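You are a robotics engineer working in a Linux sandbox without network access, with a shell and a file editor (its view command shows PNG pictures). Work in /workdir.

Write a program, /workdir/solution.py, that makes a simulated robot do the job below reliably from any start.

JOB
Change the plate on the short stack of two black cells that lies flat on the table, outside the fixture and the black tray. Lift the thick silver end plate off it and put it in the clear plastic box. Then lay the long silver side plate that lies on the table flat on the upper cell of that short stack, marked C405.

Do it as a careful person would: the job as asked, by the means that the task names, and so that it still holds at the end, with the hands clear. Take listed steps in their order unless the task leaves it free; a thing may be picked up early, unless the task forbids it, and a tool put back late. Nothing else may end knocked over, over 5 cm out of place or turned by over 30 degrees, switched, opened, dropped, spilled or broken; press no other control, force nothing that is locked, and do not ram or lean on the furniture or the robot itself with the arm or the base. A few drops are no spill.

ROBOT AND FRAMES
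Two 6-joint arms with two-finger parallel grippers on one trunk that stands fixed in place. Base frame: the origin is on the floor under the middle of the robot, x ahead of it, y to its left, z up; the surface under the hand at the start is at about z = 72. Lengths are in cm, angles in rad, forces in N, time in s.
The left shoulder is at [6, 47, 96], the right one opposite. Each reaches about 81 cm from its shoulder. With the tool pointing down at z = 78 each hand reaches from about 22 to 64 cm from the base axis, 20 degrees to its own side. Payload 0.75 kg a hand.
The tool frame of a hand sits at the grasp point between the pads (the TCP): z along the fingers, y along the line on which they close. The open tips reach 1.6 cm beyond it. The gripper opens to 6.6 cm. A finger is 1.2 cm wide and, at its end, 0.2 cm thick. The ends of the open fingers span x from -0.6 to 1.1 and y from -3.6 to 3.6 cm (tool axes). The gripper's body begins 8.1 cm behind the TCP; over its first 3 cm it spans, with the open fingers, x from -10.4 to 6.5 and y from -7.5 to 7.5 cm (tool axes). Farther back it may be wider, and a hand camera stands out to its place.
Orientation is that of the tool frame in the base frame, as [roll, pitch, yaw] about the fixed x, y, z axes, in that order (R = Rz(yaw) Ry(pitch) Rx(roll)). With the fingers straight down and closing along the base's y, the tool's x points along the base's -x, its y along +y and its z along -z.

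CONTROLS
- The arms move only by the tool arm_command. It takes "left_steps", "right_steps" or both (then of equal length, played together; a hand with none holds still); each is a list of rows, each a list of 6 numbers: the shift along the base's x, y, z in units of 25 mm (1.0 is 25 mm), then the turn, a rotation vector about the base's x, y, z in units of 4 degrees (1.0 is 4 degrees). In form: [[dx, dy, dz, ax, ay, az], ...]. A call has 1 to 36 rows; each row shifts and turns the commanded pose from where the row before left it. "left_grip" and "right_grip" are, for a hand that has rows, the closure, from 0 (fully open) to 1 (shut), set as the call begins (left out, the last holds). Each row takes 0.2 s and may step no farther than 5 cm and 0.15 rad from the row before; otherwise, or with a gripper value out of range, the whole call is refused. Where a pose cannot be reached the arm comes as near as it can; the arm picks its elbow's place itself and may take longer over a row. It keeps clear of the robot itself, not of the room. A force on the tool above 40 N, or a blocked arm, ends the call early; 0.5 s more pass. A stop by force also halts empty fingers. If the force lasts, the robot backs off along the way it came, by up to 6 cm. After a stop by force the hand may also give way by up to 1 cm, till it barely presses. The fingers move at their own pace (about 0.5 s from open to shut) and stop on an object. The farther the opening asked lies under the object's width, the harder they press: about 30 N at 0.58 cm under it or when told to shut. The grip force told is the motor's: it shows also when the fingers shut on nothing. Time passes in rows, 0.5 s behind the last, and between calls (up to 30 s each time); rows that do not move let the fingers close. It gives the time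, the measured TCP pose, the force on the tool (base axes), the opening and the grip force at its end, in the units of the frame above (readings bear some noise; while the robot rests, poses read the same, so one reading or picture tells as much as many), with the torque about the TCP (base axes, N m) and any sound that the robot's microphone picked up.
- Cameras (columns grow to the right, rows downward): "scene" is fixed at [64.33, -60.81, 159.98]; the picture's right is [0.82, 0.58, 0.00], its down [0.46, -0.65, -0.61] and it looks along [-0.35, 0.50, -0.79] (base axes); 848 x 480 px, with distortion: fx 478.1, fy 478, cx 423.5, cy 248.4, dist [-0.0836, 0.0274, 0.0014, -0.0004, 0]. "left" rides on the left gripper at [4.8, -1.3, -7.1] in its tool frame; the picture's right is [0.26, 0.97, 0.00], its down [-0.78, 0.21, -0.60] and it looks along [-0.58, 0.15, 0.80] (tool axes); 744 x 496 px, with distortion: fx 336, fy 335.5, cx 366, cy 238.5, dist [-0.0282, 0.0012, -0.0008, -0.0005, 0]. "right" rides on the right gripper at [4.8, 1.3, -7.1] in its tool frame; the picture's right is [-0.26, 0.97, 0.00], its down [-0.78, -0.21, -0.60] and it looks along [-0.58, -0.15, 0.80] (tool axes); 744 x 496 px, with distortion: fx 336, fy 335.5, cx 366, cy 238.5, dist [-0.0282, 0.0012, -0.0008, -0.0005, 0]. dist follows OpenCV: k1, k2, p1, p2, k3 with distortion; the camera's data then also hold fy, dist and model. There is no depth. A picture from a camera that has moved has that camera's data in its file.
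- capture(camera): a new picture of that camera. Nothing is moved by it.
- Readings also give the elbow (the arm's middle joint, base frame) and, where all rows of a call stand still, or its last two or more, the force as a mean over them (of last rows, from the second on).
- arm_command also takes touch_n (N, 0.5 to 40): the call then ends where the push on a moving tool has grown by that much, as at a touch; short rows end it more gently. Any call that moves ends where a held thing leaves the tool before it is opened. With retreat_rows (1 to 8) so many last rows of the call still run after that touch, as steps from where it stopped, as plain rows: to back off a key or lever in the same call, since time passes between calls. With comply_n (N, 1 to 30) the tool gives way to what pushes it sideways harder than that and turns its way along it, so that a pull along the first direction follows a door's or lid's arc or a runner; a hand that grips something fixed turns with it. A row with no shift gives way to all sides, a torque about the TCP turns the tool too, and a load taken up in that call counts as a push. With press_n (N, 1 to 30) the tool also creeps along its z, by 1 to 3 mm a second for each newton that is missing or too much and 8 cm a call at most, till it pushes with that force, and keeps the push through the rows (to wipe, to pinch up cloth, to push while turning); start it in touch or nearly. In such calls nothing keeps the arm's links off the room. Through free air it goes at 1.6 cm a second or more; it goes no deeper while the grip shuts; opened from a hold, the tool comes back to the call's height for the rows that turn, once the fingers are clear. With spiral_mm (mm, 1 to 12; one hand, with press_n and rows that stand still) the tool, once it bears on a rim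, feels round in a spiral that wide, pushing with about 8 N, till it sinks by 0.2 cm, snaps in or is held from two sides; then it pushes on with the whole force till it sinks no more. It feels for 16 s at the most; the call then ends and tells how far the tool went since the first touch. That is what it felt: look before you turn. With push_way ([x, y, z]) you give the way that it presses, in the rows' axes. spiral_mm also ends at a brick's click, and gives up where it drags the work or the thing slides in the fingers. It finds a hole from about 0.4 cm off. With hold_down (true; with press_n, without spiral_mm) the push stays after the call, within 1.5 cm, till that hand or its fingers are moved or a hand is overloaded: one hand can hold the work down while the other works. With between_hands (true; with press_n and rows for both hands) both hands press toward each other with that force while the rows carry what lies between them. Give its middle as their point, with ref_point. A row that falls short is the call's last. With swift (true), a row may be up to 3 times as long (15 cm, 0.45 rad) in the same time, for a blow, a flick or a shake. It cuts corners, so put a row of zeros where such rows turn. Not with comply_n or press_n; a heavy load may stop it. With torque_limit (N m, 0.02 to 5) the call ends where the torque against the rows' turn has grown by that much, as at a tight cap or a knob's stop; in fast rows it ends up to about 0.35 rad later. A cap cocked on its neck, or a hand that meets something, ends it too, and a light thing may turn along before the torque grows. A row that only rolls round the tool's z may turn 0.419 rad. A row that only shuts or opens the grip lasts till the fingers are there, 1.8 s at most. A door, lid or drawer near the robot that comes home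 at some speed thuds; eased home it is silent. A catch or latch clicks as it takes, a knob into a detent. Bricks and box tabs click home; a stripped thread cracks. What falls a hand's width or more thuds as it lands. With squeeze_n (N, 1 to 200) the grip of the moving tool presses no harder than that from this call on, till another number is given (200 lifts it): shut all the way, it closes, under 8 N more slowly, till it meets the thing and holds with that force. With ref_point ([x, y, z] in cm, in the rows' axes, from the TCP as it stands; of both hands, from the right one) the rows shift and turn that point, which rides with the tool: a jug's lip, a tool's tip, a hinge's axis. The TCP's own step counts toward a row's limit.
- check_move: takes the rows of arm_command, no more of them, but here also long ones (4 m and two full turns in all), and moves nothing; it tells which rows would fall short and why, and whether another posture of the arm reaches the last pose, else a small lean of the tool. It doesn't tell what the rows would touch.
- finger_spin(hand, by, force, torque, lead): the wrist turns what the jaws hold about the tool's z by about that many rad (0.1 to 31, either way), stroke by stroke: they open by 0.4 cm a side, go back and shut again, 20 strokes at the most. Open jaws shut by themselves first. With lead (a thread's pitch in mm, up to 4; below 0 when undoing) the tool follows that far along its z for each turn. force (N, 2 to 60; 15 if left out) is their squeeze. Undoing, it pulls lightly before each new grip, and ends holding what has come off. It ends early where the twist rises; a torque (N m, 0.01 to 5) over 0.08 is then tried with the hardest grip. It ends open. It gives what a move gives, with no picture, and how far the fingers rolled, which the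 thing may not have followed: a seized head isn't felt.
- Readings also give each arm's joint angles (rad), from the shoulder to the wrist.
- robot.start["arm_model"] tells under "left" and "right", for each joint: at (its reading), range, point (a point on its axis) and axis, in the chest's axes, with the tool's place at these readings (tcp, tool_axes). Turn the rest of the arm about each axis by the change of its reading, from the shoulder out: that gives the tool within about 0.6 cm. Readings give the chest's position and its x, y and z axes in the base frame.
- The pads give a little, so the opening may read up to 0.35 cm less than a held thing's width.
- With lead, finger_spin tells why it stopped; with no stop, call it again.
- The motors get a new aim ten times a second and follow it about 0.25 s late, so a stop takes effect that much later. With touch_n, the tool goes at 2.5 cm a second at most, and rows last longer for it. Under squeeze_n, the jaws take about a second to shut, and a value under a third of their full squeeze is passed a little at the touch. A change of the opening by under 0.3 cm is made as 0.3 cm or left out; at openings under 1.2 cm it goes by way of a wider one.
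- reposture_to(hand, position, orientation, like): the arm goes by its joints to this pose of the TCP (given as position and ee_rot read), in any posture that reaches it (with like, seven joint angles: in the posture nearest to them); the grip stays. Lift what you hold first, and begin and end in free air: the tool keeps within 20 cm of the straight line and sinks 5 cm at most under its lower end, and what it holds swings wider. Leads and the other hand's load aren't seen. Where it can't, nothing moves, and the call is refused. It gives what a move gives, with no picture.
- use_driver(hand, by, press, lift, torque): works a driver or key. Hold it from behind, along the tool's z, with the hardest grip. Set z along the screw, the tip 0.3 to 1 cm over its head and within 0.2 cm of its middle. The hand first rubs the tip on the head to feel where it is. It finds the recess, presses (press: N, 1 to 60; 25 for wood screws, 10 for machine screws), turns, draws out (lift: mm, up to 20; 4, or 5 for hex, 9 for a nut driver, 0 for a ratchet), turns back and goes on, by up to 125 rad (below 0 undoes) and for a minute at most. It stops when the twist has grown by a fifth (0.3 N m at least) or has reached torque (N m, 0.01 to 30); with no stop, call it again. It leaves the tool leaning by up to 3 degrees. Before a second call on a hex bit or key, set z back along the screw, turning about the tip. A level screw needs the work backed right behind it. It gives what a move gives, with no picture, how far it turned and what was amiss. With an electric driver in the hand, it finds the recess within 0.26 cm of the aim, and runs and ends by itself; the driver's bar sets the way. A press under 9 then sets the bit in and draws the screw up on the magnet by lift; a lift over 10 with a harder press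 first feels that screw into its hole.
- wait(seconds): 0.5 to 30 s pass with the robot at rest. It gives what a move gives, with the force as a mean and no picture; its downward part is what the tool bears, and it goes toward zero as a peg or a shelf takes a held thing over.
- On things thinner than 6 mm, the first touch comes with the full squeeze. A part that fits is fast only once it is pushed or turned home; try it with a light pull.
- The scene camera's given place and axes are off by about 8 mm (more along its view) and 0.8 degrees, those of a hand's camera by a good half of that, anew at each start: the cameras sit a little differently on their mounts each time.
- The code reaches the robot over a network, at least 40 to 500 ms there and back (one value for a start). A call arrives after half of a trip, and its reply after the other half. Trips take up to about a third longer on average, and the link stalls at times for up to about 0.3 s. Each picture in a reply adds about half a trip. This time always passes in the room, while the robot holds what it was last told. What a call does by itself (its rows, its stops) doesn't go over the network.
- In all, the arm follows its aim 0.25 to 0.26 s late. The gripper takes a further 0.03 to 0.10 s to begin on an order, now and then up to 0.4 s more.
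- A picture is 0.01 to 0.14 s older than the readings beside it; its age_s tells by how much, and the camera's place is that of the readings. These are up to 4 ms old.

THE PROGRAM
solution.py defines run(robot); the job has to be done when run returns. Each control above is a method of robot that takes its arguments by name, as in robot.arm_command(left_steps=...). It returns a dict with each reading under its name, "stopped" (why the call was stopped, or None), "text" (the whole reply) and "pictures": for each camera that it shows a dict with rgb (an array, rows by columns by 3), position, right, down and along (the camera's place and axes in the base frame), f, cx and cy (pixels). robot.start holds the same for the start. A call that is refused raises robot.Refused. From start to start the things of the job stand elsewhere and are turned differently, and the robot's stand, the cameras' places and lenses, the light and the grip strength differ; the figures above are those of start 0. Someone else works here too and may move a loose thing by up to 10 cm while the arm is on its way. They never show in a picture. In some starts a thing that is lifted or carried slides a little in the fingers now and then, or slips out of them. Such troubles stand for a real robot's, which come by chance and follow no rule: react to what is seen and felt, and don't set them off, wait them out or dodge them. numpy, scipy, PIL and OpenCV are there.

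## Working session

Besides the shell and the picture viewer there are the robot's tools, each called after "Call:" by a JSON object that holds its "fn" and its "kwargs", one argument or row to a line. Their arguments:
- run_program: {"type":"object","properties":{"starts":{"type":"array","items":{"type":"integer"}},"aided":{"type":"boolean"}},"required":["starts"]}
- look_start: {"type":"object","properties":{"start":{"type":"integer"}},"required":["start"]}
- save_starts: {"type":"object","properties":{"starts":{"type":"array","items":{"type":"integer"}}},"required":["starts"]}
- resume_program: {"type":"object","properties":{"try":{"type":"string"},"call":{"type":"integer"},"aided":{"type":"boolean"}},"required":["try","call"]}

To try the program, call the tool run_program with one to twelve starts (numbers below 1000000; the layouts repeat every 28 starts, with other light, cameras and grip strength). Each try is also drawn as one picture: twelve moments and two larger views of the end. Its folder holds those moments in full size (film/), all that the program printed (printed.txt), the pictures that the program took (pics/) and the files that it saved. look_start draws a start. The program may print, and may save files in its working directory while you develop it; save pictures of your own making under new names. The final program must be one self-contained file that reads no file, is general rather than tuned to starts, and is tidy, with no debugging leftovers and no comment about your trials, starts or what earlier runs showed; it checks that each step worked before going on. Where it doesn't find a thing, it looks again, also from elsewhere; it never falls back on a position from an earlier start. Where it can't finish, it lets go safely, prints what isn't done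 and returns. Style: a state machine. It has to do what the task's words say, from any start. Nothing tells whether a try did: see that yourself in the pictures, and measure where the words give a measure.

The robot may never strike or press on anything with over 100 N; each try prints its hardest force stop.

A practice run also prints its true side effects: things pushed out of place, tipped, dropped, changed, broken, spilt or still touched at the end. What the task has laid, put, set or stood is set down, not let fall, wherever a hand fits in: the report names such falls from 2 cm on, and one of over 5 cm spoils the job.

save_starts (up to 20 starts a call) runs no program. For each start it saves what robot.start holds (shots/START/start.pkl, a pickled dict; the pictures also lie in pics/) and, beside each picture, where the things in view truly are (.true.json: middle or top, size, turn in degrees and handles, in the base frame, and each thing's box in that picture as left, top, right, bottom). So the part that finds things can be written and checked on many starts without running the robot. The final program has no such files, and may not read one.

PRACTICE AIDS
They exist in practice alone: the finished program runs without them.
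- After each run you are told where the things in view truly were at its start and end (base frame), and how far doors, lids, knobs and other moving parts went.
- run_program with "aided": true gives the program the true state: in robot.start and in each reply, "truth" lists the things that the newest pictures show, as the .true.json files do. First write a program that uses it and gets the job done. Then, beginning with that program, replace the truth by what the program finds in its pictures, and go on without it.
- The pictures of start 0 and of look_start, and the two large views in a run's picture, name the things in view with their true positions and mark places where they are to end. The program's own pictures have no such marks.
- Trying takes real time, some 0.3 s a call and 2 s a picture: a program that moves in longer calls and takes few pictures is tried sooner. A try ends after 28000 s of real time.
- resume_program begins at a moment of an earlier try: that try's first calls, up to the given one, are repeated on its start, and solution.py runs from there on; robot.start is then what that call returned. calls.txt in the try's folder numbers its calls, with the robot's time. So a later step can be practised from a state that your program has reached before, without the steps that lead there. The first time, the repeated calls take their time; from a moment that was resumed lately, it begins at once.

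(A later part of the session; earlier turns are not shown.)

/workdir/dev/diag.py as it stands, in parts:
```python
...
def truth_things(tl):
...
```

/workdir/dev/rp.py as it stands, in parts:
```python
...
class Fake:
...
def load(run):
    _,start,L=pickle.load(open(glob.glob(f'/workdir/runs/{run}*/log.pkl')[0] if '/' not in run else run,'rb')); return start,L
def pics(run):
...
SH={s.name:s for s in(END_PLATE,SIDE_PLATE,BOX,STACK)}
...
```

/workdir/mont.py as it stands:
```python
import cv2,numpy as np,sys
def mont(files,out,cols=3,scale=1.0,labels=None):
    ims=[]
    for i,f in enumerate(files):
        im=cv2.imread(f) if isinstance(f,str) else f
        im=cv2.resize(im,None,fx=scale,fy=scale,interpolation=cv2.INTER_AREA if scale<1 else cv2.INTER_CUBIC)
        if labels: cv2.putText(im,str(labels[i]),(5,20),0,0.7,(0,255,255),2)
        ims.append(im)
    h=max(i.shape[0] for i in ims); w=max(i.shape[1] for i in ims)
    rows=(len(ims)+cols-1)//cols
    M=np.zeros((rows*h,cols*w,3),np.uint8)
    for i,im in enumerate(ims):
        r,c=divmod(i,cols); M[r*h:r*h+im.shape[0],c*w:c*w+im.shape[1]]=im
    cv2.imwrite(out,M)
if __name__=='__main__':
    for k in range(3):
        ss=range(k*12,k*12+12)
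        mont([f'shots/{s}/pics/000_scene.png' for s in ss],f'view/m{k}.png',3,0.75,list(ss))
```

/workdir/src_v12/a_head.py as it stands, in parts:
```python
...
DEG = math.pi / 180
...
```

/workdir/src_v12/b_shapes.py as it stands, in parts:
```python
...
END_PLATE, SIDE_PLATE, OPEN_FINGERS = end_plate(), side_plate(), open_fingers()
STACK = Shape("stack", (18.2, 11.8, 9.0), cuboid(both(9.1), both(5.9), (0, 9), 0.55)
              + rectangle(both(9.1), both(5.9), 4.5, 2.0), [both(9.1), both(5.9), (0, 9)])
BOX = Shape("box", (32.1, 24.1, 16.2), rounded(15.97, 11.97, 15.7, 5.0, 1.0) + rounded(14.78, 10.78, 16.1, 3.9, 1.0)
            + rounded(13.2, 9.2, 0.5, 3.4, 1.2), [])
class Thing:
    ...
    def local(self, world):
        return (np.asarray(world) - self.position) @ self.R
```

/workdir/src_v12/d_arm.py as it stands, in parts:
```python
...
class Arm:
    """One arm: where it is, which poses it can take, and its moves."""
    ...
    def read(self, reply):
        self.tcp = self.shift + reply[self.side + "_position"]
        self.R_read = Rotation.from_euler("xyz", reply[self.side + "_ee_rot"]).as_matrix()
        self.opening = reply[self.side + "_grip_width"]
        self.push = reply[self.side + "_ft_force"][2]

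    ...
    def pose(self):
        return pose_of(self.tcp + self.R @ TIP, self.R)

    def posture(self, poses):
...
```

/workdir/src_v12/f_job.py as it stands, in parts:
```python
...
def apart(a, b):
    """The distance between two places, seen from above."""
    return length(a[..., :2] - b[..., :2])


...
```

View /workdir/runs/048_start130/film.png

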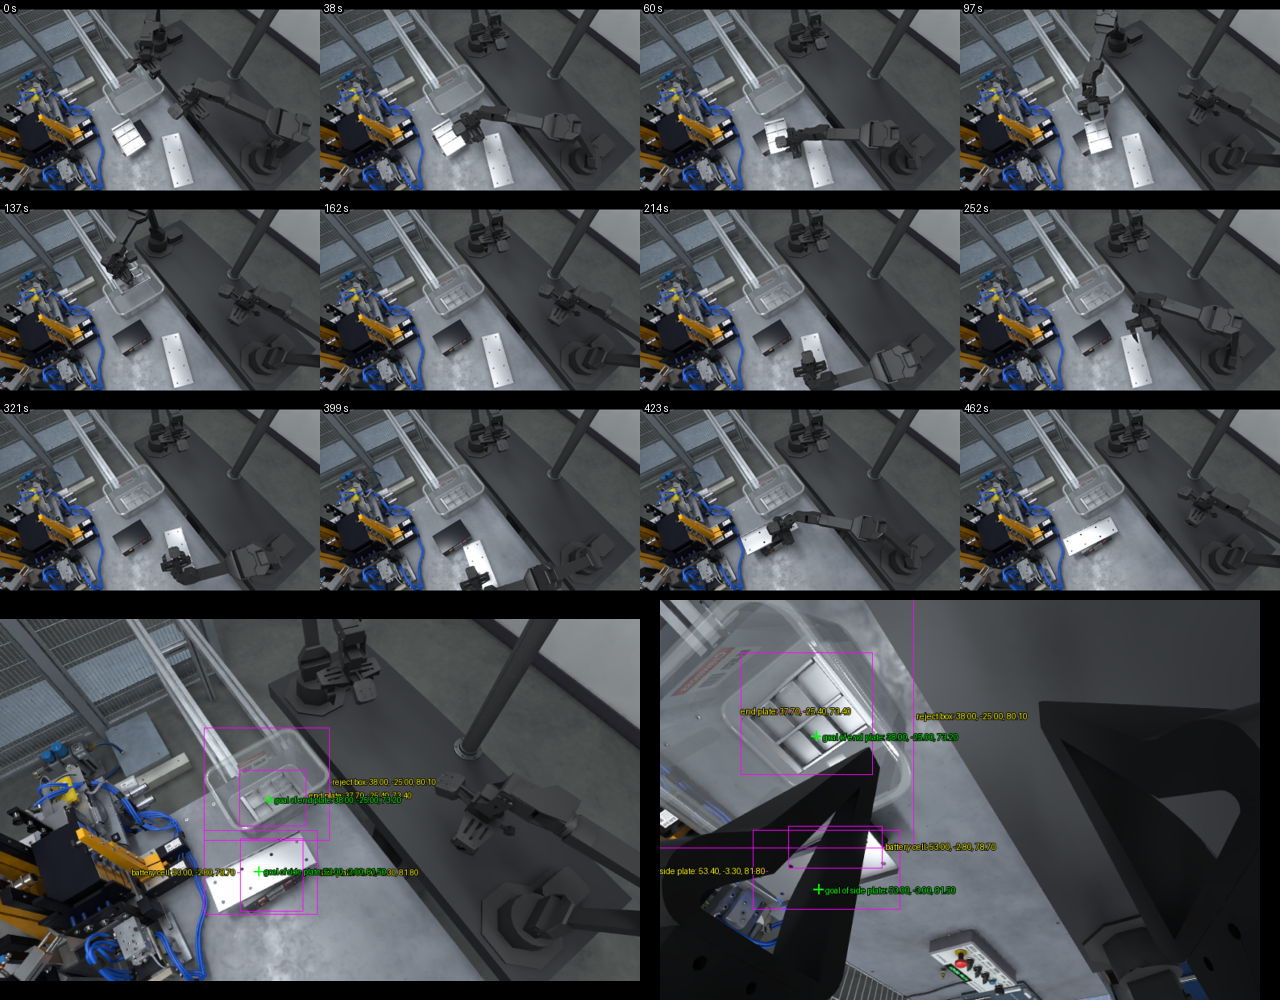

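View /workdir/runs/048_start136/film.png

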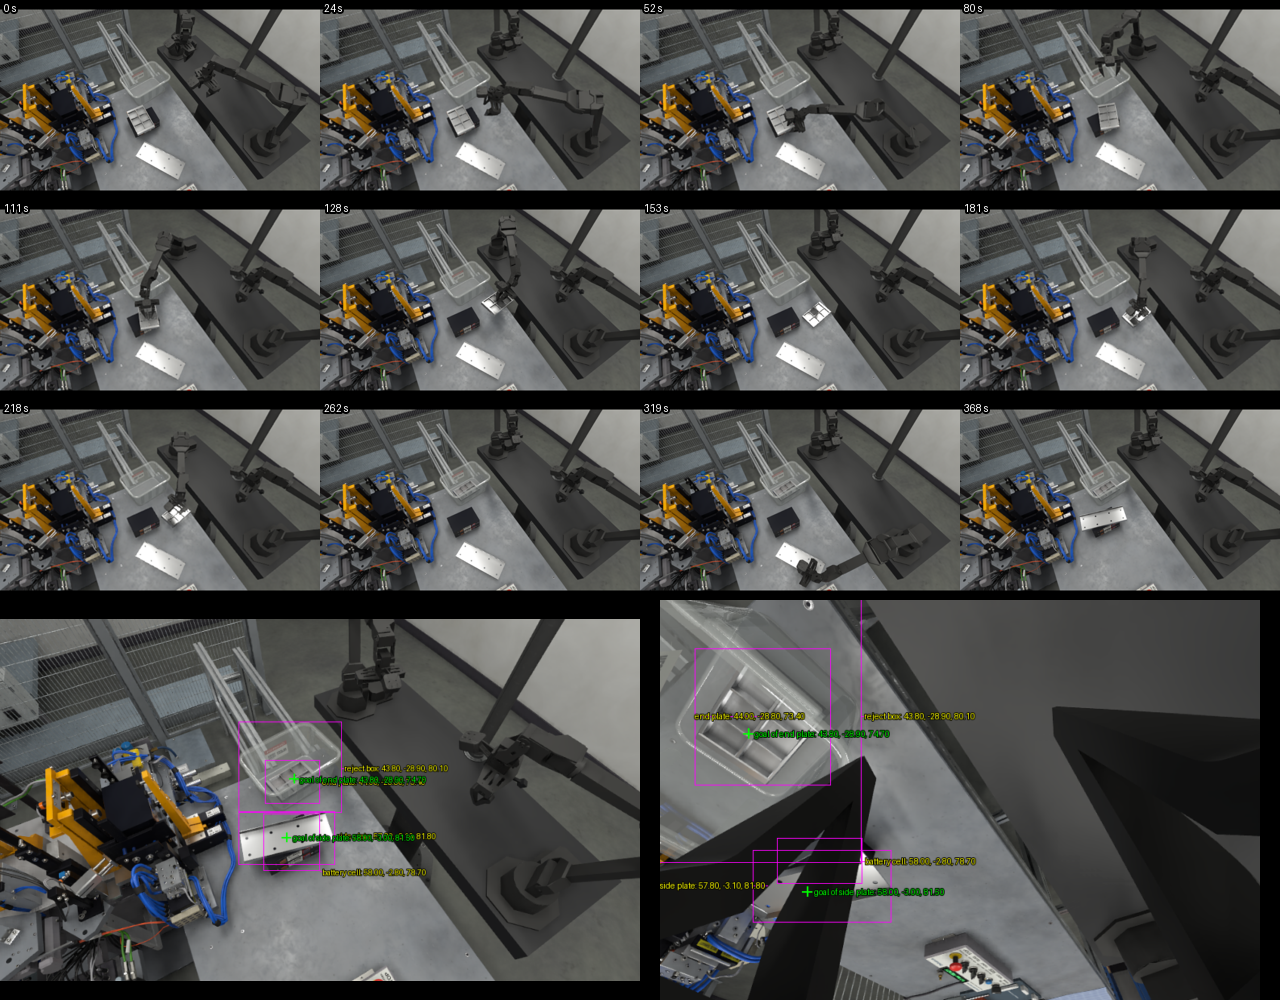

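```bash
cd /workdir; cmp solution.py runs/048_start130/solution.py && echo same
```

```text
same
```

Call:
{"fn": "run_program", "kwargs": {
  "starts": [140,141,142,143,144,145,146,147,148,149,150,151],
  "aided": false
}}

```text
start 140: the program ran to its end; ended at 439 s after 191 calls; force stops 0; side effects: none; picture: runs/053_start140/film.png
truly, at the start (base frame, cm): end plate middle [54.8, -8.0, 82.0], turned -90.0 degrees; reject box middle [38.0, -30.0, 80.1], turned 0.0 degrees; side plate middle [34.0, 21.1, 72.8], turned 88.0 degrees; battery cell middle [53.0, -7.8, 78.7], turned 0.0 degrees; battery cell middle [53.0, -7.8, 74.2], turned 0.0 degrees
truly, at the end (base frame, cm): end plate middle [38.0, -30.0, 73.4], turned 2.0 degrees; reject box middle [38.0, -30.0, 80.1], turned 0.0 degrees; side plate middle [53.0, -7.3, 81.8], turned 7.0 degrees; battery cell middle [53.0, -7.8, 78.7], turned 0.0 degrees
truly, parts that move: red stop button slides from 0 (shut) to 8 (open) mm: 0 at the start, 0 to 0 on the way, 0 at the end; console power switch turns from 0 (shut) to 90 (open) degrees: 90 at the start, 90 to 90 on the way, 90 at the end; rear clamp switch turns from 0 (shut) to 90 (open) degrees: 0 at the start, 0 to 0 on the way, 0 at the end; front clamp switch turns from 0 (shut) to 90 (open) degrees: 0 at the start, 0 to 0 on the way, 0 at the end; side clamp switch turns from 0 (shut) to 90 (open) degrees: 0 at the start, 0 to 0 on the way, 0 at the end; tall yellow clamp slides from 0 (shut) to 20 (open) mm: 0 at the start, 0 to 0 on the way, 0 at the end; short yellow clamp slides from 0 (shut) to 20 (open) mm: 0 at the start, 0 to 0 on the way, 0 at the end; near black pusher slides from 0 (shut)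 to 20 (open) mm: 0 at the start, 0 to 0 on the way, 0 at the end
Setback: the fingers missed the side plate.
Setback: the part slipped out of the fingers.
Setback: the part slipped out of the fingers.
The end plate is in the box and the side plate lies on the stack.

start 141: the program ran to its end; ended at 274 s after 135 calls; force stops 1, the hardest at 40 N; side effects: none; picture: runs/053_start141/film.png
truly, at the start (base frame, cm): end plate middle [59.8, -3.0, 82.0], turned -90.0 degrees; reject box middle [38.5, -29.2, 80.1], turned -8.0 degrees; side plate middle [50.8, 22.9, 72.8], turned 130.0 degrees; battery cell middle [58.0, -2.8, 78.7], turned 0.0 degrees
truly, at the end (base frame, cm): end plate middle [39.1, -29.3, 73.4], turned 171.0 degrees; reject box middle [38.5, -29.2, 80.1], turned -8.0 degrees; side plate middle [58.2, -2.9, 81.8], turned 4.0 degrees; battery cell middle [58.0, -2.8, 78.7], turned 0.0 degrees
truly, parts that move: tall yellow clamp slides from 0 (shut) to 20 (open) mm: 0 at the start, 0 to 0 on the way, 0 at the end; short yellow clamp slides from 0 (shut) to 20 (open) mm: 0 at the start, 0 to 0 on the way, 0 at the end; near black pusher slides from 0 (shut) to 20 (open) mm: 0 at the start, 0 to 0 on the way, 0 at the end; red stop button slides from 0 (shut) to 8 (open) mm: 0 at the start, 0 to 0 on the way, 0 at the end; rear clamp switch turns from 0 (shut) to 90 (open) degrees: 0 at the start, 0 to 0 on the way, 0 at the end; front clamp switch turns from 0 (shut) to 90 (open) degrees: 0 at the start, 0 to 0 on the way, 0 at the end
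The end plate is in the box and the side plate lies on the stack.

start 142: the program ran to its end; ended at 246 s after 108 calls; force stops 0; side effects: end plate was dropped, not set down; end plate was let fall 22 cm into its place; picture: runs/053_start142/film.png
truly, at the start (base frame, cm): end plate middle [59.8, -3.0, 82.0], turned -90.0 degrees; reject box middle [43.0, -25.0, 80.1], turned 0.0 degrees; side plate middle [49.6, 14.7, 72.8], turned 21.0 degrees; battery cell middle [58.0, -2.8, 78.7], turned 0.0 degrees; battery cell middle [58.0, -2.8, 74.2], turned 0.0 degrees
truly, at the end (base frame, cm): end plate middle [41.7, -25.4, 73.4], turned -176.0 degrees; reject box middle [42.9, -25.0, 80.1], turned 0.0 degrees; side plate middle [57.6, -2.4, 81.8], turned -10.0 degrees; battery cell middle [58.0, -2.8, 78.7], turned 0.0 degrees
truly, parts that move: front clamp switch turns from 0 (shut) to 90 (open) degrees: 0 at the start, 0 to 0 on the way, 0 at the end; side clamp switch turns from 0 (shut) to 90 (open) degrees: 0 at the start, 0 to 0 on the way, 0 at the end; blue reset button slides from 0 (shut) to 4 (open) mm: -0 at the start, -0 to -0 on the way, -0 at the end; console power switch turns from 0 (shut) to 90 (open) degrees: 90 at the start, 90 to 90 on the way, 90 at the end; red stop button slides from 0 (shut) to 8 (open) mm: 0 at the start, 0 to 0 on the way, 0 at the end; rear clamp switch turns from 0 (shut) to 90 (open) degrees: 0 at the start, 0 to 0 on the way, 0 at the end; tall yellow clamp slides from 0 (shut) to 20 (open) mm: 0 at the start, 0 to 0 on the way, 0 at the end; short yellow clamp slides from 0 (shut) to 20 (open) mm: 0 at the start, 0 to 0 on the way, 0 at the end
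Setback: the part slipped out of the fingers.
The end plate is in the box and the side plate lies on the stack.
Not done as asked: the end plate slipped and fell into its place instead of being set down.

start 143: the program ran to its end; ended at 354 s after 171 calls; force stops 0; side effects: none; picture: runs/053_start143/film.png
truly, at the start (base frame, cm): end plate middle [59.8, 2.0, 82.0], turned -90.0 degrees; reject box middle [43.0, -20.0, 80.1], turned 0.0 degrees; side plate middle [51.3, 34.5, 72.8], turned 178.0 degrees; battery cell middle [58.0, 2.2, 78.7], turned 0.0 degrees; battery cell middle [58.0, 2.2, 74.2], turned 0.0 degrees
truly, at the end (base frame, cm): end plate middle [43.1, -19.6, 73.4], turned -1.0 degrees; reject box middle [43.0, -20.0, 80.1], turned 0.0 degrees; side plate middle [58.8, 2.2, 81.8], turned 177.0 degrees; battery cell middle [58.0, 2.2, 78.7], turned 0.0 degrees
truly, parts that move: red stop button slides from 0 (shut) to 8 (open) mm: 0 at the start, 0 to 0 on the way, 0 at the end; rear clamp switch turns from 0 (shut) to 90 (open) degrees: 0 at the start, 0 to 0 on the way, 0 at the end; tall yellow clamp slides from 0 (shut) to 20 (open) mm: 0 at the start, 0 to 0 on the way, 0 at the end; short yellow clamp slides from 0 (shut) to 20 (open) mm: 0 at the start, 0 to 0 on the way, 0 at the end; near black pusher slides from 0 (shut) to 20 (open) mm: 0 at the start, 0 to 0 on the way, 0 at the end; front clamp switch turns from 0 (shut) to 90 (open) degrees: 0 at the start, 0 to 0 on the way, 0 at the end; side clamp switch turns from 0 (shut) to 90 (open) degrees: 0 at the start, 0 to 0 on the way, 0 at the end; blue reset button slides from 0 (shut) to 4 (open) mm: -0 at the start, -0 to -0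 on the way, -0 at the end
The end plate is in the box and the side plate lies on the stack.

start 144: the program ran to its end; ended at 230 s after 107 calls; force stops 0; side effects: none; picture: runs/053_start144/film.png
truly, at the start (base frame, cm): end plate middle [54.8, -3.0, 82.0], turned -90.0 degrees; reject box middle [38.0, -25.0, 80.1], turned 0.0 degrees; side plate middle [54.1, 15.3, 72.8], turned 3.0 degrees; battery cell middle [53.0, -2.8, 78.7], turned 0.0 degrees; battery cell middle [53.0, -2.8, 74.2], turned 0.0 degrees
truly, at the end (base frame, cm): end plate middle [37.9, -25.2, 73.4], turned 1.0 degrees; reject box middle [38.0, -25.0, 80.1], turned 0.0 degrees; side plate middle [53.4, -2.9, 81.8], turned -4.0 degrees; battery cell middle [53.0, -2.8, 78.7], turned 0.0 degrees
truly, parts that move: console power switch turns from 0 (shut) to 90 (open) degrees: 90 at the start, 90 to 90 on the way, 90 at the end; red stop button slides from 0 (shut) to 8 (open) mm: 0 at the start, 0 to 0 on the way, 0 at the end; rear clamp switch turns from 0 (shut) to 90 (open) degrees: 0 at the start, 0 to 0 on the way, 0 at the end; front clamp switch turns from 0 (shut) to 90 (open) degrees: 0 at the start, 0 to 0 on the way, 0 at the end; blue reset button slides from 0 (shut) to 4 (open) mm: -0 at the start, -0 to -0 on the way, -0 at the end; tall yellow clamp slides from 0 (shut) to 20 (open) mm: 0 at the start, 0 to 0 on the way, 0 at the end; short yellow clamp slides from 0 (shut) to 20 (open) mm: 0 at the start, 0 to 0 on the way, 0 at the end; near black pusher slides from 0 (shut) to 20 (open) mm: 0 at the start, 0 to 0 on the way, 0 at the end
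The end plate is in the box and the side plate lies on the stack.

start 145: the program ran to its end; ended at 298 s after 118 calls; force stops 0; side effects: none; picture: runs/053_start145/film.png
truly, at the start (base frame, cm): end plate middle [59.8, -3.0, 82.0], turned -90.0 degrees; reject box middle [34.8, -26.6, 80.1], turned -89.0 degrees; side plate middle [37.8, 24.3, 72.8], turned -102.0 degrees; battery cell middle [58.0, -2.8, 78.7], turned 0.0 degrees; battery cell middle [58.0, -2.8, 74.2], turned 0.0 degrees
truly, at the end (base frame, cm): end plate middle [34.9, -26.5, 73.4], turned 92.0 degrees; reject box middle [34.8, -26.6, 80.1], turned -89.0 degrees; side plate middle [57.5, -2.7, 81.8], turned -11.0 degrees; battery cell middle [58.0, -2.8, 78.7], turned 0.0 degrees
truly, parts that move: red stop button slides from 0 (shut) to 8 (open) mm: 0 at the start, 0 to 0 on the way, 0 at the end; rear clamp switch turns from 0 (shut) to 90 (open) degrees: 0 at the start, 0 to 0 on the way, 0 at the end; front clamp switch turns from 0 (shut) to 90 (open) degrees: 0 at the start, 0 to 0 on the way, 0 at the end; side clamp switch turns from 0 (shut) to 90 (open) degrees: 0 at the start, 0 to 0 on the way, 0 at the end; tall yellow clamp slides from 0 (shut) to 20 (open) mm: 0 at the start, 0 to 0 on the way, 0 at the end; short yellow clamp slides from 0 (shut) to 20 (open) mm: 0 at the start, 0 to 0 on the way, 0 at the end; near black pusher slides from 0 (shut) to 20 (open) mm: 0 at the start, 0 to 0 on the way, 0 at the end; far black pusher slides from 0 (shut) to 12 (open) mm: 0 at the start, 0 to 0 on the way, 0 at the end
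The end plate is in the box and the side plate lies on the stack.

start 146: the program ran to its end; ended at 313 s after 126 calls; force stops 0; side effects: end plate was dropped, not set down; end plate was let fall 10 cm into its place; picture: runs/053_start146/film.png
truly, at the start (base frame, cm): end plate middle [59.8, -8.0, 82.0], turned -90.0 degrees; reject box middle [43.0, -30.0, 80.1], turned 0.0 degrees; side plate middle [39.1, 17.2, 72.8], turned -122.0 degrees; battery cell middle [58.0, -7.8, 78.7], turned 0.0 degrees; battery cell middle [58.0, -7.8, 74.2], turned 0.0 degrees
truly, at the end (base frame, cm): end plate middle [42.7, -31.3, 73.4], turned 178.0 degrees; reject box middle [43.0, -30.0, 80.1], turned 0.0 degrees; side plate middle [57.6, -7.2, 81.8], turned 162.0 degrees; battery cell middle [58.0, -7.8, 78.7], turned 0.0 degrees
truly, parts that move: red stop button slides from 0 (shut) to 8 (open) mm: 0 at the start, 0 to 0 on the way, 0 at the end; rear clamp switch turns from 0 (shut) to 90 (open) degrees: 0 at the start, 0 to 0 on the way, 0 at the end; front clamp switch turns from 0 (shut) to 90 (open) degrees: 0 at the start, 0 to 0 on the way, 0 at the end; side clamp switch turns from 0 (shut) to 90 (open) degrees: 0 at the start, 0 to 0 on the way, 0 at the end; blue reset button slides from 0 (shut) to 4 (open) mm: -0 at the start, -0 to -0 on the way, -0 at the end; tall yellow clamp slides from 0 (shut) to 20 (open) mm: 0 at the start, 0 to 0 on the way, 0 at the end; short yellow clamp slides from 0 (shut) to 20 (open) mm: 0 at the start, 0 to 0 on the way, 0 at the end; near black pusher slides from 0 (shut) to 20 (open) mm: 0 at the start, 0 to 0 on the way, 0 at the end
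Setback: the part slipped out of the fingers.
Setback: the part slipped out of the fingers.
The end plate is in the box and the side plate lies on the stack.
Not done as asked: the end plate slipped and fell into its place instead of being set down.

start 147: the program ran to its end; ended at 287 s after 118 calls; force stops 0; side effects: none; picture: runs/053_start147/film.png
truly, at the start (base frame, cm): end plate middle [54.8, -8.0, 82.0], turned -90.0 degrees; reject box middle [38.0, -30.0, 80.1], turned 0.0 degrees; side plate middle [37.3, 14.3, 72.8], turned 127.0 degrees; battery cell middle [53.0, -7.8, 78.7], turned 0.0 degrees; battery cell middle [53.0, -7.8, 74.2], turned 0.0 degrees
truly, at the end (base frame, cm): end plate middle [40.6, -30.4, 73.4], turned 177.0 degrees; reject box middle [38.0, -30.0, 80.1], turned 0.0 degrees; side plate middle [53.1, -8.4, 81.8], turned 4.0 degrees; battery cell middle [53.0, -7.8, 78.7], turned 0.0 degrees
truly, parts that move: tall yellow clamp slides from 0 (shut) to 20 (open) mm: 0 at the start, 0 to 0 on the way, 0 at the end; short yellow clamp slides from 0 (shut) to 20 (open) mm: 0 at the start, 0 to 0 on the way, 0 at the end; near black pusher slides from 0 (shut) to 20 (open) mm: 0 at the start, 0 to 0 on the way, 0 at the end; red stop button slides from 0 (shut) to 8 (open) mm: 0 at the start, 0 to 0 on the way, 0 at the end; rear clamp switch turns from 0 (shut) to 90 (open) degrees: 0 at the start, 0 to 0 on the way, 0 at the end; front clamp switch turns from 0 (shut) to 90 (open) degrees: 0 at the start, 0 to 0 on the way, 0 at the end; side clamp switch turns from 0 (shut) to 90 (open) degrees: 0 at the start, 0 to 0 on the way, 0 at the end
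The end plate is in the box and the side plate lies on the stack.

start 148: the program ran to its end; ended at 289 s after 133 calls; force stops 0; side effects: end plate was dropped, not set down; end plate was let fall 21 cm into its place; picture: runs/053_start148/film.png
truly, at the start (base frame, cm): end plate middle [54.7, -8.0, 82.0], turned -90.0 degrees; reject box middle [38.0, -30.0, 80.1], turned 0.0 degrees; side plate middle [48.5, 23.9, 72.8], turned 137.0 degrees; battery cell middle [53.0, -7.8, 78.7], turned 0.0 degrees; battery cell middle [53.0, -7.8, 74.2], turned 0.0 degrees
truly, at the end (base frame, cm): end plate middle [35.2, -27.3, 73.4], turned 7.0 degrees; reject box middle [37.6, -29.4, 80.1], turned -1.0 degrees; side plate middle [53.3, -7.6, 81.8], turned -173.0 degrees; battery cell middle [53.0, -7.8, 78.7], turned 0.0 degrees
truly, parts that move: tall yellow clamp slides from 0 (shut) to 20 (open) mm: 0 at the start, 0 to 0 on the way, 0 at the end; short yellow clamp slides from 0 (shut) to 20 (open) mm: 0 at the start, 0 to 0 on the way, 0 at the end; near black pusher slides from 0 (shut) to 20 (open) mm: 0 at the start, 0 to 0 on the way, 0 at the end; red stop button slides from 0 (shut) to 8 (open) mm: 0 at the start, 0 to 0 on the way, 0 at the end; rear clamp switch turns from 0 (shut) to 90 (open) degrees: 0 at the start, 0 to 0 on the way, 0 at the end; front clamp switch turns from 0 (shut) to 90 (open) degrees: 0 at the start, 0 to 0 on the way, 0 at the end; side clamp switch turns from 0 (shut) to 90 (open) degrees: 0 at the start, 0 to 0 on the way, 0 at the end; blue reset button slides from 0 (shut) to 4 (open) mm: -0 at the start, -0 to -0 on the way, -0 at the end
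Setback: the part slipped out of the fingers.
Setback: the part slipped out of the fingers.
The end plate is in the box and the side plate lies on the stack.
Not done as asked: the end plate slipped and fell into its place instead of being set down.

start 149: the program ran to its end; ended at 391 s after 157 calls; force stops 0; side effects: side plate was let fall 2 cm into its place; picture: runs/053_start149/film.png
truly, at the start (base frame, cm): end plate middle [54.8, -3.0, 82.0], turned -90.0 degrees; reject box middle [38.0, -25.0, 80.1], turned 0.0 degrees; side plate middle [35.4, 29.7, 72.8], turned 153.0 degrees; battery cell middle [53.0, -2.8, 78.7], turned 0.0 degrees; battery cell middle [53.0, -2.8, 74.2], turned 0.0 degrees
truly, at the end (base frame, cm): end plate middle [38.0, -25.1, 73.4], turned 3.0 degrees; reject box middle [38.0, -25.0, 80.1], turned 0.0 degrees; side plate middle [53.1, -2.3, 81.8], turned 175.0 degrees; battery cell middle [53.0, -2.8, 78.7], turned 0.0 degrees
truly, parts that move: blue reset button slides from 0 (shut) to 4 (open) mm: -0 at the start, -0 to -0 on the way, -0 at the end; console power switch turns from 0 (shut) to 90 (open) degrees: 90 at the start, 90 to 90 on the way, 90 at the end; red stop button slides from 0 (shut) to 8 (open) mm: 0 at the start, 0 to 0 on the way, 0 at the end; rear clamp switch turns from 0 (shut) to 90 (open) degrees: 0 at the start, 0 to 0 on the way, 0 at the end; front clamp switch turns from 0 (shut) to 90 (open) degrees: 0 at the start, 0 to 0 on the way, 0 at the end; side clamp switch turns from 0 (shut) to 90 (open) degrees: 0 at the start, 0 to 0 on the way, 0 at the end; tall yellow clamp slides from 0 (shut) to 20 (open) mm: 0 at the start, 0 to 0 on the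 way, 0 at the end; short yellow clamp slides from 0 (shut) to 20 (open) mm: 0 at the start, 0 to 0 on the way, 0 at the end
Setback: the part slipped out of the fingers.
Setback: the part slipped out of the fingers.
The end plate is in the box and the side plate lies on the stack.
Not done as asked: the side plate slipped and fell into its place instead of being set down.

start 150: the program ran to its end; ended at 234 s after 103 calls; force stops 0; side effects: none; picture: runs/053_start150/film.png
truly, at the start (base frame, cm): end plate middle [54.8, -3.0, 82.0], turned -90.0 degrees; reject box middle [38.0, -25.0, 80.1], turned 0.0 degrees; side plate middle [51.2, 24.1, 72.8], turned -172.0 degrees; battery cell middle [53.0, -2.8, 78.7], turned 0.0 degrees; battery cell middle [53.0, -2.8, 74.2], turned 0.0 degrees
truly, at the end (base frame, cm): end plate middle [37.6, -24.8, 73.4], turned 0.0 degrees; reject box middle [38.0, -25.0, 80.1], turned 0.0 degrees; side plate middle [53.2, -3.4, 81.8], turned 176.0 degrees; battery cell middle [53.0, -2.8, 78.7], turned 0.0 degrees
truly, parts that move: tall yellow clamp slides from 0 (shut) to 20 (open) mm: 0 at the start, 0 to 0 on the way, 0 at the end; short yellow clamp slides from 0 (shut) to 20 (open) mm: 0 at the start, 0 to 0 on the way, 0 at the end; near black pusher slides from 0 (shut) to 20 (open) mm: 0 at the start, 0 to 0 on the way, 0 at the end; red stop button slides from 0 (shut) to 8 (open) mm: 0 at the start, 0 to 0 on the way, 0 at the end; rear clamp switch turns from 0 (shut) to 90 (open) degrees: 0 at the start, 0 to 0 on the way, 0 at the end; front clamp switch turns from 0 (shut) to 90 (open) degrees: 0 at the start, 0 to 0 on the way, 0 at the end; side clamp switch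 turns from 0 (shut) to 90 (open) degrees: 0 at the start, 0 to 0 on the way, 0 at the end; blue reset button slides from 0 (shut) to 4 (open) mm: -0 at the start, -0 to -0 on the way, -0 at the end
The end plate is in the box and the side plate lies on the stack.

start 151: the program ran to its end; ended at 319 s after 136 calls; force stops 0; side effects: none; picture: runs/053_start151/film.png
truly, at the start (base frame, cm): end plate middle [49.8, -3.0, 82.0], turned -90.0 degrees; reject box middle [35.4, -29.0, 80.1], turned -10.0 degrees; side plate middle [34.6, 20.1, 72.8], turned -49.0 degrees; battery cell middle [48.0, -2.8, 78.7], turned 0.0 degrees; battery cell middle [48.0, -2.8, 74.2], turned 0.0 degrees
truly, at the end (base frame, cm): end plate middle [35.0, -29.9, 73.4], turned -8.0 degrees; reject box middle [35.4, -29.0, 80.1], turned -10.0 degrees; side plate middle [48.1, -3.4, 81.8], turned 0.0 degrees; battery cell middle [48.0, -2.8, 78.7], turned 0.0 degrees
truly, parts that move: red stop button slides from 0 (shut) to 8 (open) mm: 0 at the start, 0 to 0 on the way, 0 at the end; blue reset button slides from 0 (shut) to 4 (open) mm: -0 at the start, -0 to -0 on the way, -0 at the end; console power switch turns from 0 (shut) to 90 (open) degrees: 90 at the start, 90 to 90 on the way, 90 at the end; rear clamp switch turns from 0 (shut) to 90 (open) degrees: 0 at the start, 0 to 0 on the way, 0 at the end; front clamp switch turns from 0 (shut) to 90 (open) degrees: 0 at the start, 0 to 0 on the way, 0 at the end; tall yellow clamp slides from 0 (shut) to 20 (open) mm: 0 at the start, 0 to 0 on the way, 0 at the end; short yellow clamp slides from 0 (shut) to 20 (open) mm: 0 at the start, 0 to 0 on the way, 0 at the end; near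 black pusher slides from 0 (shut) to 20 (open) mm: 0 at the start, 0 to 0 on the way, 0 at the end
Setback: the side plate isn't under the hand.
The end plate is in the box and the side plate lies on the stack.
```

```bash
cd /workdir; cat > dev/q14.py <<'EOF'
exec(open('/workdir/dev/rp.py').read())
# the calls of the leg that brings the end plate into the box
for run in sys.argv[1:]:
    start,L=load(run); A={s:Arm(Fake(start),s) for s in('left','right')}; T=truth_things(start['truth']); box=T[BOX]
    seg=[]; out=None
    for e in L:
        if e[0]=='pic':
            T.update(truth_things(e[3])); box=T[BOX]
            if seg: seg.append('   pic %s %s true plate %s tilt %s'%(e[1],e[5],T[END_PLATE].position.round(1),T[END_PLATE].raw.get('tilt')))
            continue
        s=e[1]; r=e[4]; a=A[s]; a.read(r)
        if r[s+'_grip_force']>12 and a.opening>0.4:
            p=a.pose; seg.append('t %.1f rows %2d  in box frame %s head %.0f reach %.1f %s'%(r['t'],e[3],box.local(p[:3]).round(1),p[3]/DEG,a.posture(p).reach,(r['stopped'] or '')[:20])); last=box.local(p[:3])
        elif seg:
            if abs(last[0])<10 and abs(last[1])<8: print('==',run); print('\n'.join(seg)); break
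            seg=[]
EOF
python3 dev/q14.py 047_start118 047_start120 047_start127 047_start124
```

```text
== 047_start118
t 121.2 rows  4  in box frame [10.5 24.5  8.9] head 82 reach 54.6 
   pic scene grasp true plate [53.6 -6.  81. ] tilt 0
t 125.3 rows  7  in box frame [10.  24.   8.9] head 81 reach 54.6 
t 129.7 rows 19  in box frame [ 5.7 24.6 11.4] head 52 reach 50.2 
t 132.2 rows 10  in box frame [ 4.  27.8 21.6] head 52 reach 53.1 
t 136.4 rows 18  in box frame [-1.3  0.4 25.7] head 7 reach 36.0 
   pic scene aim true plate [ 40.8 -29.6  96.9] tilt 1
t 139.0 rows  2  in box frame [-1.8 -0.4 25.3] head 5 reach 36.1 
t 141.8 rows 11  in box frame [ 2.4 -0.4  5.5] head 4 reach 32.8 
t 143.0 rows  3  in box frame [ 2.3 -0.3  3. ] head 5 reach 33.4 
t 144.0 rows  2  in box frame [ 2.5 -0.1  1.7] head 5 reach 33.9 
t 144.8 rows  1  in box frame [2.7 0.1 1.3] head 5 reach 33.9 
t 145.6 rows  1  in box frame [2.7 0.  1.1] head 6 reach 33.9 
t 146.4 rows  1  in box frame [3.1 0.1 1.1] head 5 reach 34.1 
== 047_start120
t 48.6 rows  4  in box frame [17.1 21.8  9.9] head 72 reach 56.1 
   pic scene grasp true plate [54.8 -7.9 81. ] tilt 0
t 53.2 rows  7  in box frame [16.7 21.5 10. ] head 71 reach 56.3 
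t 60.4 rows 33  in box frame [11.7 23.3 12.6] head 24 reach 50.5 
t 62.9 rows 10  in box frame [ 7.9 27.8 22.7] head 23 reach 53.2 
t 70.7 rows 36  in box frame [ 6.2 21.  25.8] head 84 reach 53.4 
t 72.4 rows  6  in box frame [ 5.8 18.9 26.8] head 95 reach 53.9 
t 74.6 rows  8  in box frame [ 6.1 18.8 23.7] head 97 reach 52.6 
t 82.3 rows 36  in box frame [ 1.8 -0.6 22.5] head 172 reach 51.3 
   pic scene aim true plate [ 40.  -30.4  92.5] tilt 6
t 84.9 rows  2  in box frame [ 1.6 -0.8 22.7] head 173 reach 50.7 
t 87.2 rows  9  in box frame [-0.4 -0.7  7.1] head 173 reach 44.7 
t 88.3 rows  2  in box frame [-0.7 -0.7  4.9] head 172 reach 45.3 
t 89.2 rows  2  in box frame [-0.6 -0.6  3. ] head 172 reach 45.7 
t 90.0 rows  1  in box frame [-0.4 -0.4  2.3] head 172 reach 45.8 
t 90.8 rows  1  in box frame [-0.1 -0.3  2. ] head 174 reach 46.1 
t 91.5 rows  1  in box frame [ 0.  -0.3  1.6] head 174 reach 46.0 
t 92.4 rows  2  in box frame [ 0.  -0.3  1.6] head 174 reach 46.0 
== 047_start127
t 116.9 rows  4  in box frame [13.5 23.7  9.7] head 65 reach 55.7 
   pic scene grasp true plate [50.9 -1.  81. ] tilt 0
t 121.6 rows  7  in box frame [12.9 23.1  9.7] head 64 reach 55.8 
t 127.8 rows 28  in box frame [ 5.6 22.9 11.5] head 25 reach 50.6 
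t 130.8 rows 11  in box frame [ 0.9 26.7 22.7] head 24 reach 53.2 
t 138.7 rows 36  in box frame [ 2.3 20.2 25.6] head 90 reach 53.5 
t 140.3 rows  5  in box frame [ 2.3 18.5 26.3] head 98 reach 53.8 
t 142.6 rows  8  in box frame [ 3.  18.3 23.4] head 101 reach 52.9 
t 150.5 rows 36  in box frame [-0.4 -0.3 22.3] head 175 reach 51.0 
t 151.4 rows  1  in box frame [-0.4 -0.7 22.4] head 177 reach 51.0 
   pic scene aim true plate [ 38.  -25.6  92.4] tilt 7
t 154.0 rows  2  in box frame [-0.3 -0.7 22.4] head 178 reach 50.6 
t 156.5 rows  9  in box frame [-0.8 -0.6  6.9] head 178 reach 46.1 
t 157.8 rows  3  in box frame [-0.8 -0.4  4.8] head 178 reach 47.1 
t 158.8 rows  2  in box frame [-0.6 -0.4  2.6] head 178 reach 47.5 
t 159.7 rows  1  in box frame [-0.2 -0.2  2.2] head 178 reach 47.5 
t 160.6 rows  1  in box frame [-0.2 -0.3  1.9] head 178 reach 47.4 
t 161.4 rows  1  in box frame [-0.2 -0.4  1.5] head 179 reach 47.4 
t 162.5 rows  2  in box frame [-0.2 -0.4  1.5] head 179 reach 47.4 
== 047_start124
t 110.3 rows  4  in box frame [-18.1 -26.    9.4] head 67 reach 54.7 
   pic scene grasp true plate [52.9 -4.8 81. ] tilt 0
t 115.1 rows  7  in box frame [-17.4 -25.6   9.6] head 67 reach 55.1 
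t 118.6 rows 14  in box frame [-13.1 -24.7  11.4] head 48 reach 50.1 
t 121.4 rows 10  in box frame [-11.5 -27.3  22.2] head 48 reach 53.0 
t 126.0 rows 19  in box frame [-2.5  0.1 26.3] head -2 reach 33.9 
t 127.4 rows  3  in box frame [-2.1  0.8 24.1] head -4 reach 32.1 
   pic scene aim true plate [ 36.7 -31.4  94.8] tilt 4
t 130.4 rows  3  in box frame [-0.5  0.3 23.1] head -2 reach 31.7 
t 131.8 rows  2  in box frame [-0.1  0.3 23.7] head -1 reach 31.7 
t 134.6 rows 10  in box frame [-0.6  0.3  6.2] head -3 reach 24.6 
t 135.7 rows  2  in box frame [0.2 0.7 4.6] head -1 reach 24.6 
t 136.7 rows  1  in box frame [-0.3  0.3  4.8] head -2 reach 25.3 
t 138.1 rows  3  in box frame [-0.4  0.1  2.2] head -2 reach 25.4 
t 139.2 rows  1  in box frame [-0.6  0.2  1.7] head -2 reach 25.4 
t 140.2 rows  1  in box frame [-0.4  0.3  1.2] head -2 reach 25.4 
t 141.1 rows  1  in box frame [-0.6  0.1  1. ] head -2 reach 25.4 
```

```bash
cd /workdir; for r in 053_start142 053_start146 053_start148 040_start85; do echo "== $r"; awk '{printf "%s:%s%s ", $1,$2,substr($4,1,1)} NR>=88{exit}' runs/$r/calls.txt | fold -w 200; echo; ls runs/$r/pics | grep png | tr '\n' ' ' | sed 's/.png//g' | cut -c1-330; echo; done; cat > dev/q15.py <<'EOF'
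exec(open('/workdir/dev/rp.py').read())
for d in sorted(glob.glob('/workdir/runs/04[67]_start*/log.pkl')):
    run=d.split('/')[-2]; out=[]
    for p in pics(run):
        if p['state']=='aim' and p['shape'] and SH[p['shape']] in p['T']:
            t=p['T'][SH[p['shape']]]
            if p['shape']=='side plate' and apart(t.position,p['T'][STACK].position)<6: out.append('side %.1f/%s'%(t.raw['centre'][2]-81.8,t.raw.get('tilt')))
            if p['shape']=='end plate' and apart(t.position,p['T'][BOX].position)<9: out.append('end low %.1f head %.0f'%(t.position[2]-88.2,p['arms'][1].pose[3]/DEG))
    print(run,out)
EOF
python3 dev/q15.py
```

```text
== 053_start142
1:4.1a 2:5.2a 3:9.2a 4:10.3a 5:10.7c 6:14.8a 7:16.5a 8:16.7c 9:23.4a 10:25.3a 11:25.5c 12:27.0c 13:35.4a 14:37.9a 15:38.1c 16:41.7a 17:43.9a 18:45.4a 19:46.5a 20:47.6a 21:48.7a 22:49.8a 23:51.5a 24:51
.7c 25:59.5a 26:61.5a 27:63.2a 28:64.9a 29:68.2a 30:72.9a 31:73.1c 32:79.0a 33:81.2a 34:81.3c 35:82.8c 36:91.1a 37:93.4a 38:93.6c 39:97.6a 40:99.1a 41:100.4a 42:101.3a 43:102.2a 44:103.2a 45:104.9a 46
:105.1c 47:108.8a 48:112.1a 49:115.1a 50:120.3a 51:122.1a 52:123.8a 53:125.8a 54:130.1a 55:131.2a 56:131.4c 57:135.9a 58:137.6a 59:137.8c 60:150.0a 61:152.9a 62:157.4a 63:159.7a 64:159.9c 65:161.4c 66
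:170.9a 67:172.2a 68:174.6a 69:175.8a 70:176.1c 71:180.6a 72:181.5a 73:181.7c 74:186.6a 75:187.7a 76:188.6a 77:189.8a 78:190.7a 79:191.6a 80:192.5a 81:194.3a 82:194.5c 83:198.3a 84:199.6a 85:201.8a 86
:207.1a 87:208.9a 88:209.2c 
000_left 000_right 000_scene 007_scene 011_left 015_scene 016_left 020_left 031_scene 041_scene 045_scene 046_right 050_right 060_scene 073_scene 076_right 083_scene 084_left 090_left 094_left 104_scene 111_scene 133_scene 

== 053_start146
1:4.7a 2:5.8a 3:9.6a 4:10.9a 5:11.1c 6:15.3a 7:17.0a 8:17.2c 9:21.5a 10:25.4a 11:29.2a 12:31.5a 13:31.8c 14:33.2c 15:42.5a 16:45.6a 17:45.8c 18:49.4a 19:51.1a 20:52.4a 21:53.8a 22:55.0a 23:56.1a 24:57
.2a 25:58.9a 26:59.1c 27:63.7a 28:65.4a 29:67.2a 30:68.9a 31:72.5a 32:76.8a 33:77.0c 34:82.7a 35:85.3a 36:85.5c 37:86.9c 38:94.9a 39:97.4a 40:97.6c 41:101.5a 42:103.3a 43:105.0a 44:106.1a 45:107.3a 46
:109.0a 47:109.2c 48:112.8a 49:117.9a 50:120.7a 51:125.0a 52:125.2c 53:127.4a 54:130.5a 55:132.2a 56:134.0a 57:135.9a 58:138.6a 59:142.7a 60:142.9c 61:147.5a 62:149.2a 63:149.5c 64:164.7a 65:166.4a 66
:166.6c 67:168.2c 68:175.9a 69:178.9a 70:179.2c 71:184.1a 72:186.0a 73:187.3a 74:188.5a 75:189.6a 76:190.7a 77:191.8a 78:193.9a 79:194.2c 80:198.7a 81:203.4a 82:205.2a 83:207.1a 84:209.2a 85:213.2a 86
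:218.1a 87:218.3c 88:225.3a 
000_left 000_right 000_scene 007_scene 011_left 018_scene 019_right 023_right 034_scene 043_scene 047_scene 048_right 052_right 061_scene 068_scene 078_scene 081_right 085_scene 086_right 090_right 100_scene 110_scene 113_scene 114_right 117_right 126_scene 134_scene 153_scene 

== 053_start148
1:5.8a 2:7.4a 3:11.4a 4:12.6a 5:12.8c 6:18.7a 7:20.7a 8:20.9c 9:22.3c 10:31.0a 11:33.8a 12:33.9c 13:38.0a 14:40.1a 15:41.1a 16:42.4a 17:43.4a 18:44.4a 19:45.5a 20:46.5a 21:48.3a 22:48.5c 23:52.1a 24:5
8.5a 25:60.2a 26:61.8a 27:63.5a 28:66.2a 29:70.2a 30:70.3c 31:76.2a 32:78.4a 33:78.5c 34:80.0c 35:88.9a 36:91.5a 37:91.6c 38:95.7a 39:96.7a 40:97.5a 41:98.6a 42:99.4a 43:100.3a 44:101.1a 45:102.8a 46:
102.9c 47:106.5a 48:111.0a 49:113.6a 50:118.7a 51:119.9a 52:123.8a 53:125.9a 54:127.5a 55:129.1a 56:130.2a 57:134.7a 58:134.8c 59:140.9a 60:142.8a 61:142.9c 62:144.3c 63:150.8a 64:153.2a 65:153.4c 66:
158.0a 67:159.0a 68:160.1a 69:160.9a 70:161.8a 71:162.7a 72:164.3a 73:164.4c 74:167.9a 75:170.0a 76:170.8a 77:178.6a 78:180.2a 79:180.3c 80:182.5a 81:183.4a 82:184.4a 83:185.7a 84:186.9a 85:187.8a 86:
188.8a 87:191.2a 88:192.9a 
000_left 000_right 000_scene 007_scene 011_scene 012_right 016_right 028_scene 038_scene 042_scene 043_right 047_right 058_scene 074_scene 078_scene 079_left 083_left 092_scene 099_scene 114_scene 117_scene 118_right 122_right 132_scene 139_scene 160_scene 

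== 040_start85
1:3.9a 2:5.0a 3:8.7a 4:9.8a 5:9.9c 6:18.4a 7:21.1a 8:21.2c 9:23.4c 10:36.2a 11:39.0a 12:39.2c 13:50.6a 14:52.4a 15:54.3a 16:58.3a 17:61.2a 18:65.0a 19:66.8a 20:66.9c 21:68.9c 22:82.3a 23:85.9a 24:86.1
c 25:91.1a 26:92.6a 27:93.6a 28:94.7a 29:95.7a 30:96.8a 31:97.8a 32:98.8a 33:100.5a 34:100.7c 35:107.6a 36:110.1a 37:111.8a 38:113.5a 39:116.1a 40:119.6a 41:119.7c 42:128.5a 43:130.8a 44:130.9c 45:133
.5c 46:147.0a 47:148.9a 48:149.0c 49:154.3a 50:155.6a 51:156.6a 52:157.8a 53:158.6a 54:159.4a 55:161.1a 56:161.2c 57:165.7a 58:168.6a 59:169.8a 60:171.2a 61:174.1a 62:178.7a 63:178.9c 64:182.6a 65:184
.2a 66:185.8a 67:187.9a 68:192.3a 69:193.3a 70:193.4c 71:208.3a 72:209.1a 73:213.8a 74:213.9c 75:216.3c 76:234.3a 77:235.3a 78:236.3a 79:238.8a 80:238.9c 81:247.2a 82:248.6a 83:249.5a 84:250.5a 85:251
.4a 86:252.3a 87:253.1a 88:254.0a 
000_left 000_right 000_scene 006_scene 010_scene 011_left 015_left 026_scene 027_right 031_right 043_scene 053_scene 057_scene 058_right 062_right 071_scene 079_scene 087_scene 092_scene 093_left 099_left 110_scene 122_scene 125_scene 126_left 129_left 140_scene 145_scene 160_scene 163_scene 164_right 167_right 176_scene 183_sce

046_start106 ['end low 8.4 head -4']
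046_start107 ['end low 6.9 head -5', 'side 6.9/5']
046_start108 ['end low 5.8 head -171', 'side 10.8/1']
046_start109 ['end low 5.8 head 176', 'side 4.8/2']
046_start110 ['end low 8.7 head -1', 'side 6.6/4']
046_start111 ['end low 5.5 head 4', 'side 8.1/1']
046_start112 ['end low 4.0 head -179', 'side 6.2/2']
046_start113 ['end low 4.9 head -9', 'side 7.0/3']
046_start114 ['end low 6.6 head 1', 'side 7.7/4']
046_start115 ['end low 7.2 head 0', 'side 5.0/2']
046_start116 ['end low 5.6 head -180', 'side 6.5/4']
046_start98 ['end low 5.8 head 1', 'side 7.2/9']
047_start106 ['end low 6.5 head -6', 'side 6.4/4']
047_start117 ['end low 3.1 head -89', 'side 5.3/2']
047_start118 ['end low 8.7 head 1', 'side 3.9/4']
047_start119 ['end low 5.4 head 0', 'side 3.4/4']
047_start120 ['end low 4.3 head -180', 'side 7.2/8']
047_start121 ['end low 8.5 head 0', 'side 13.9/3']
047_start122 ['end low 6.1 head -2', 'side 6.6/4']
047_start123 ['end low 6.6 head 170', 'side 3.3/6']
047_start124 ['end low 6.6 head -2', 'side 6.3/0']
047_start125 ['end low 6.5 head -1', 'side 5.7/3']
047_start126 ['end low 6.2 head -0', 'side 5.3/9']
047_start127 ['end low 4.2 head -180', 'side 7.2/7']
```

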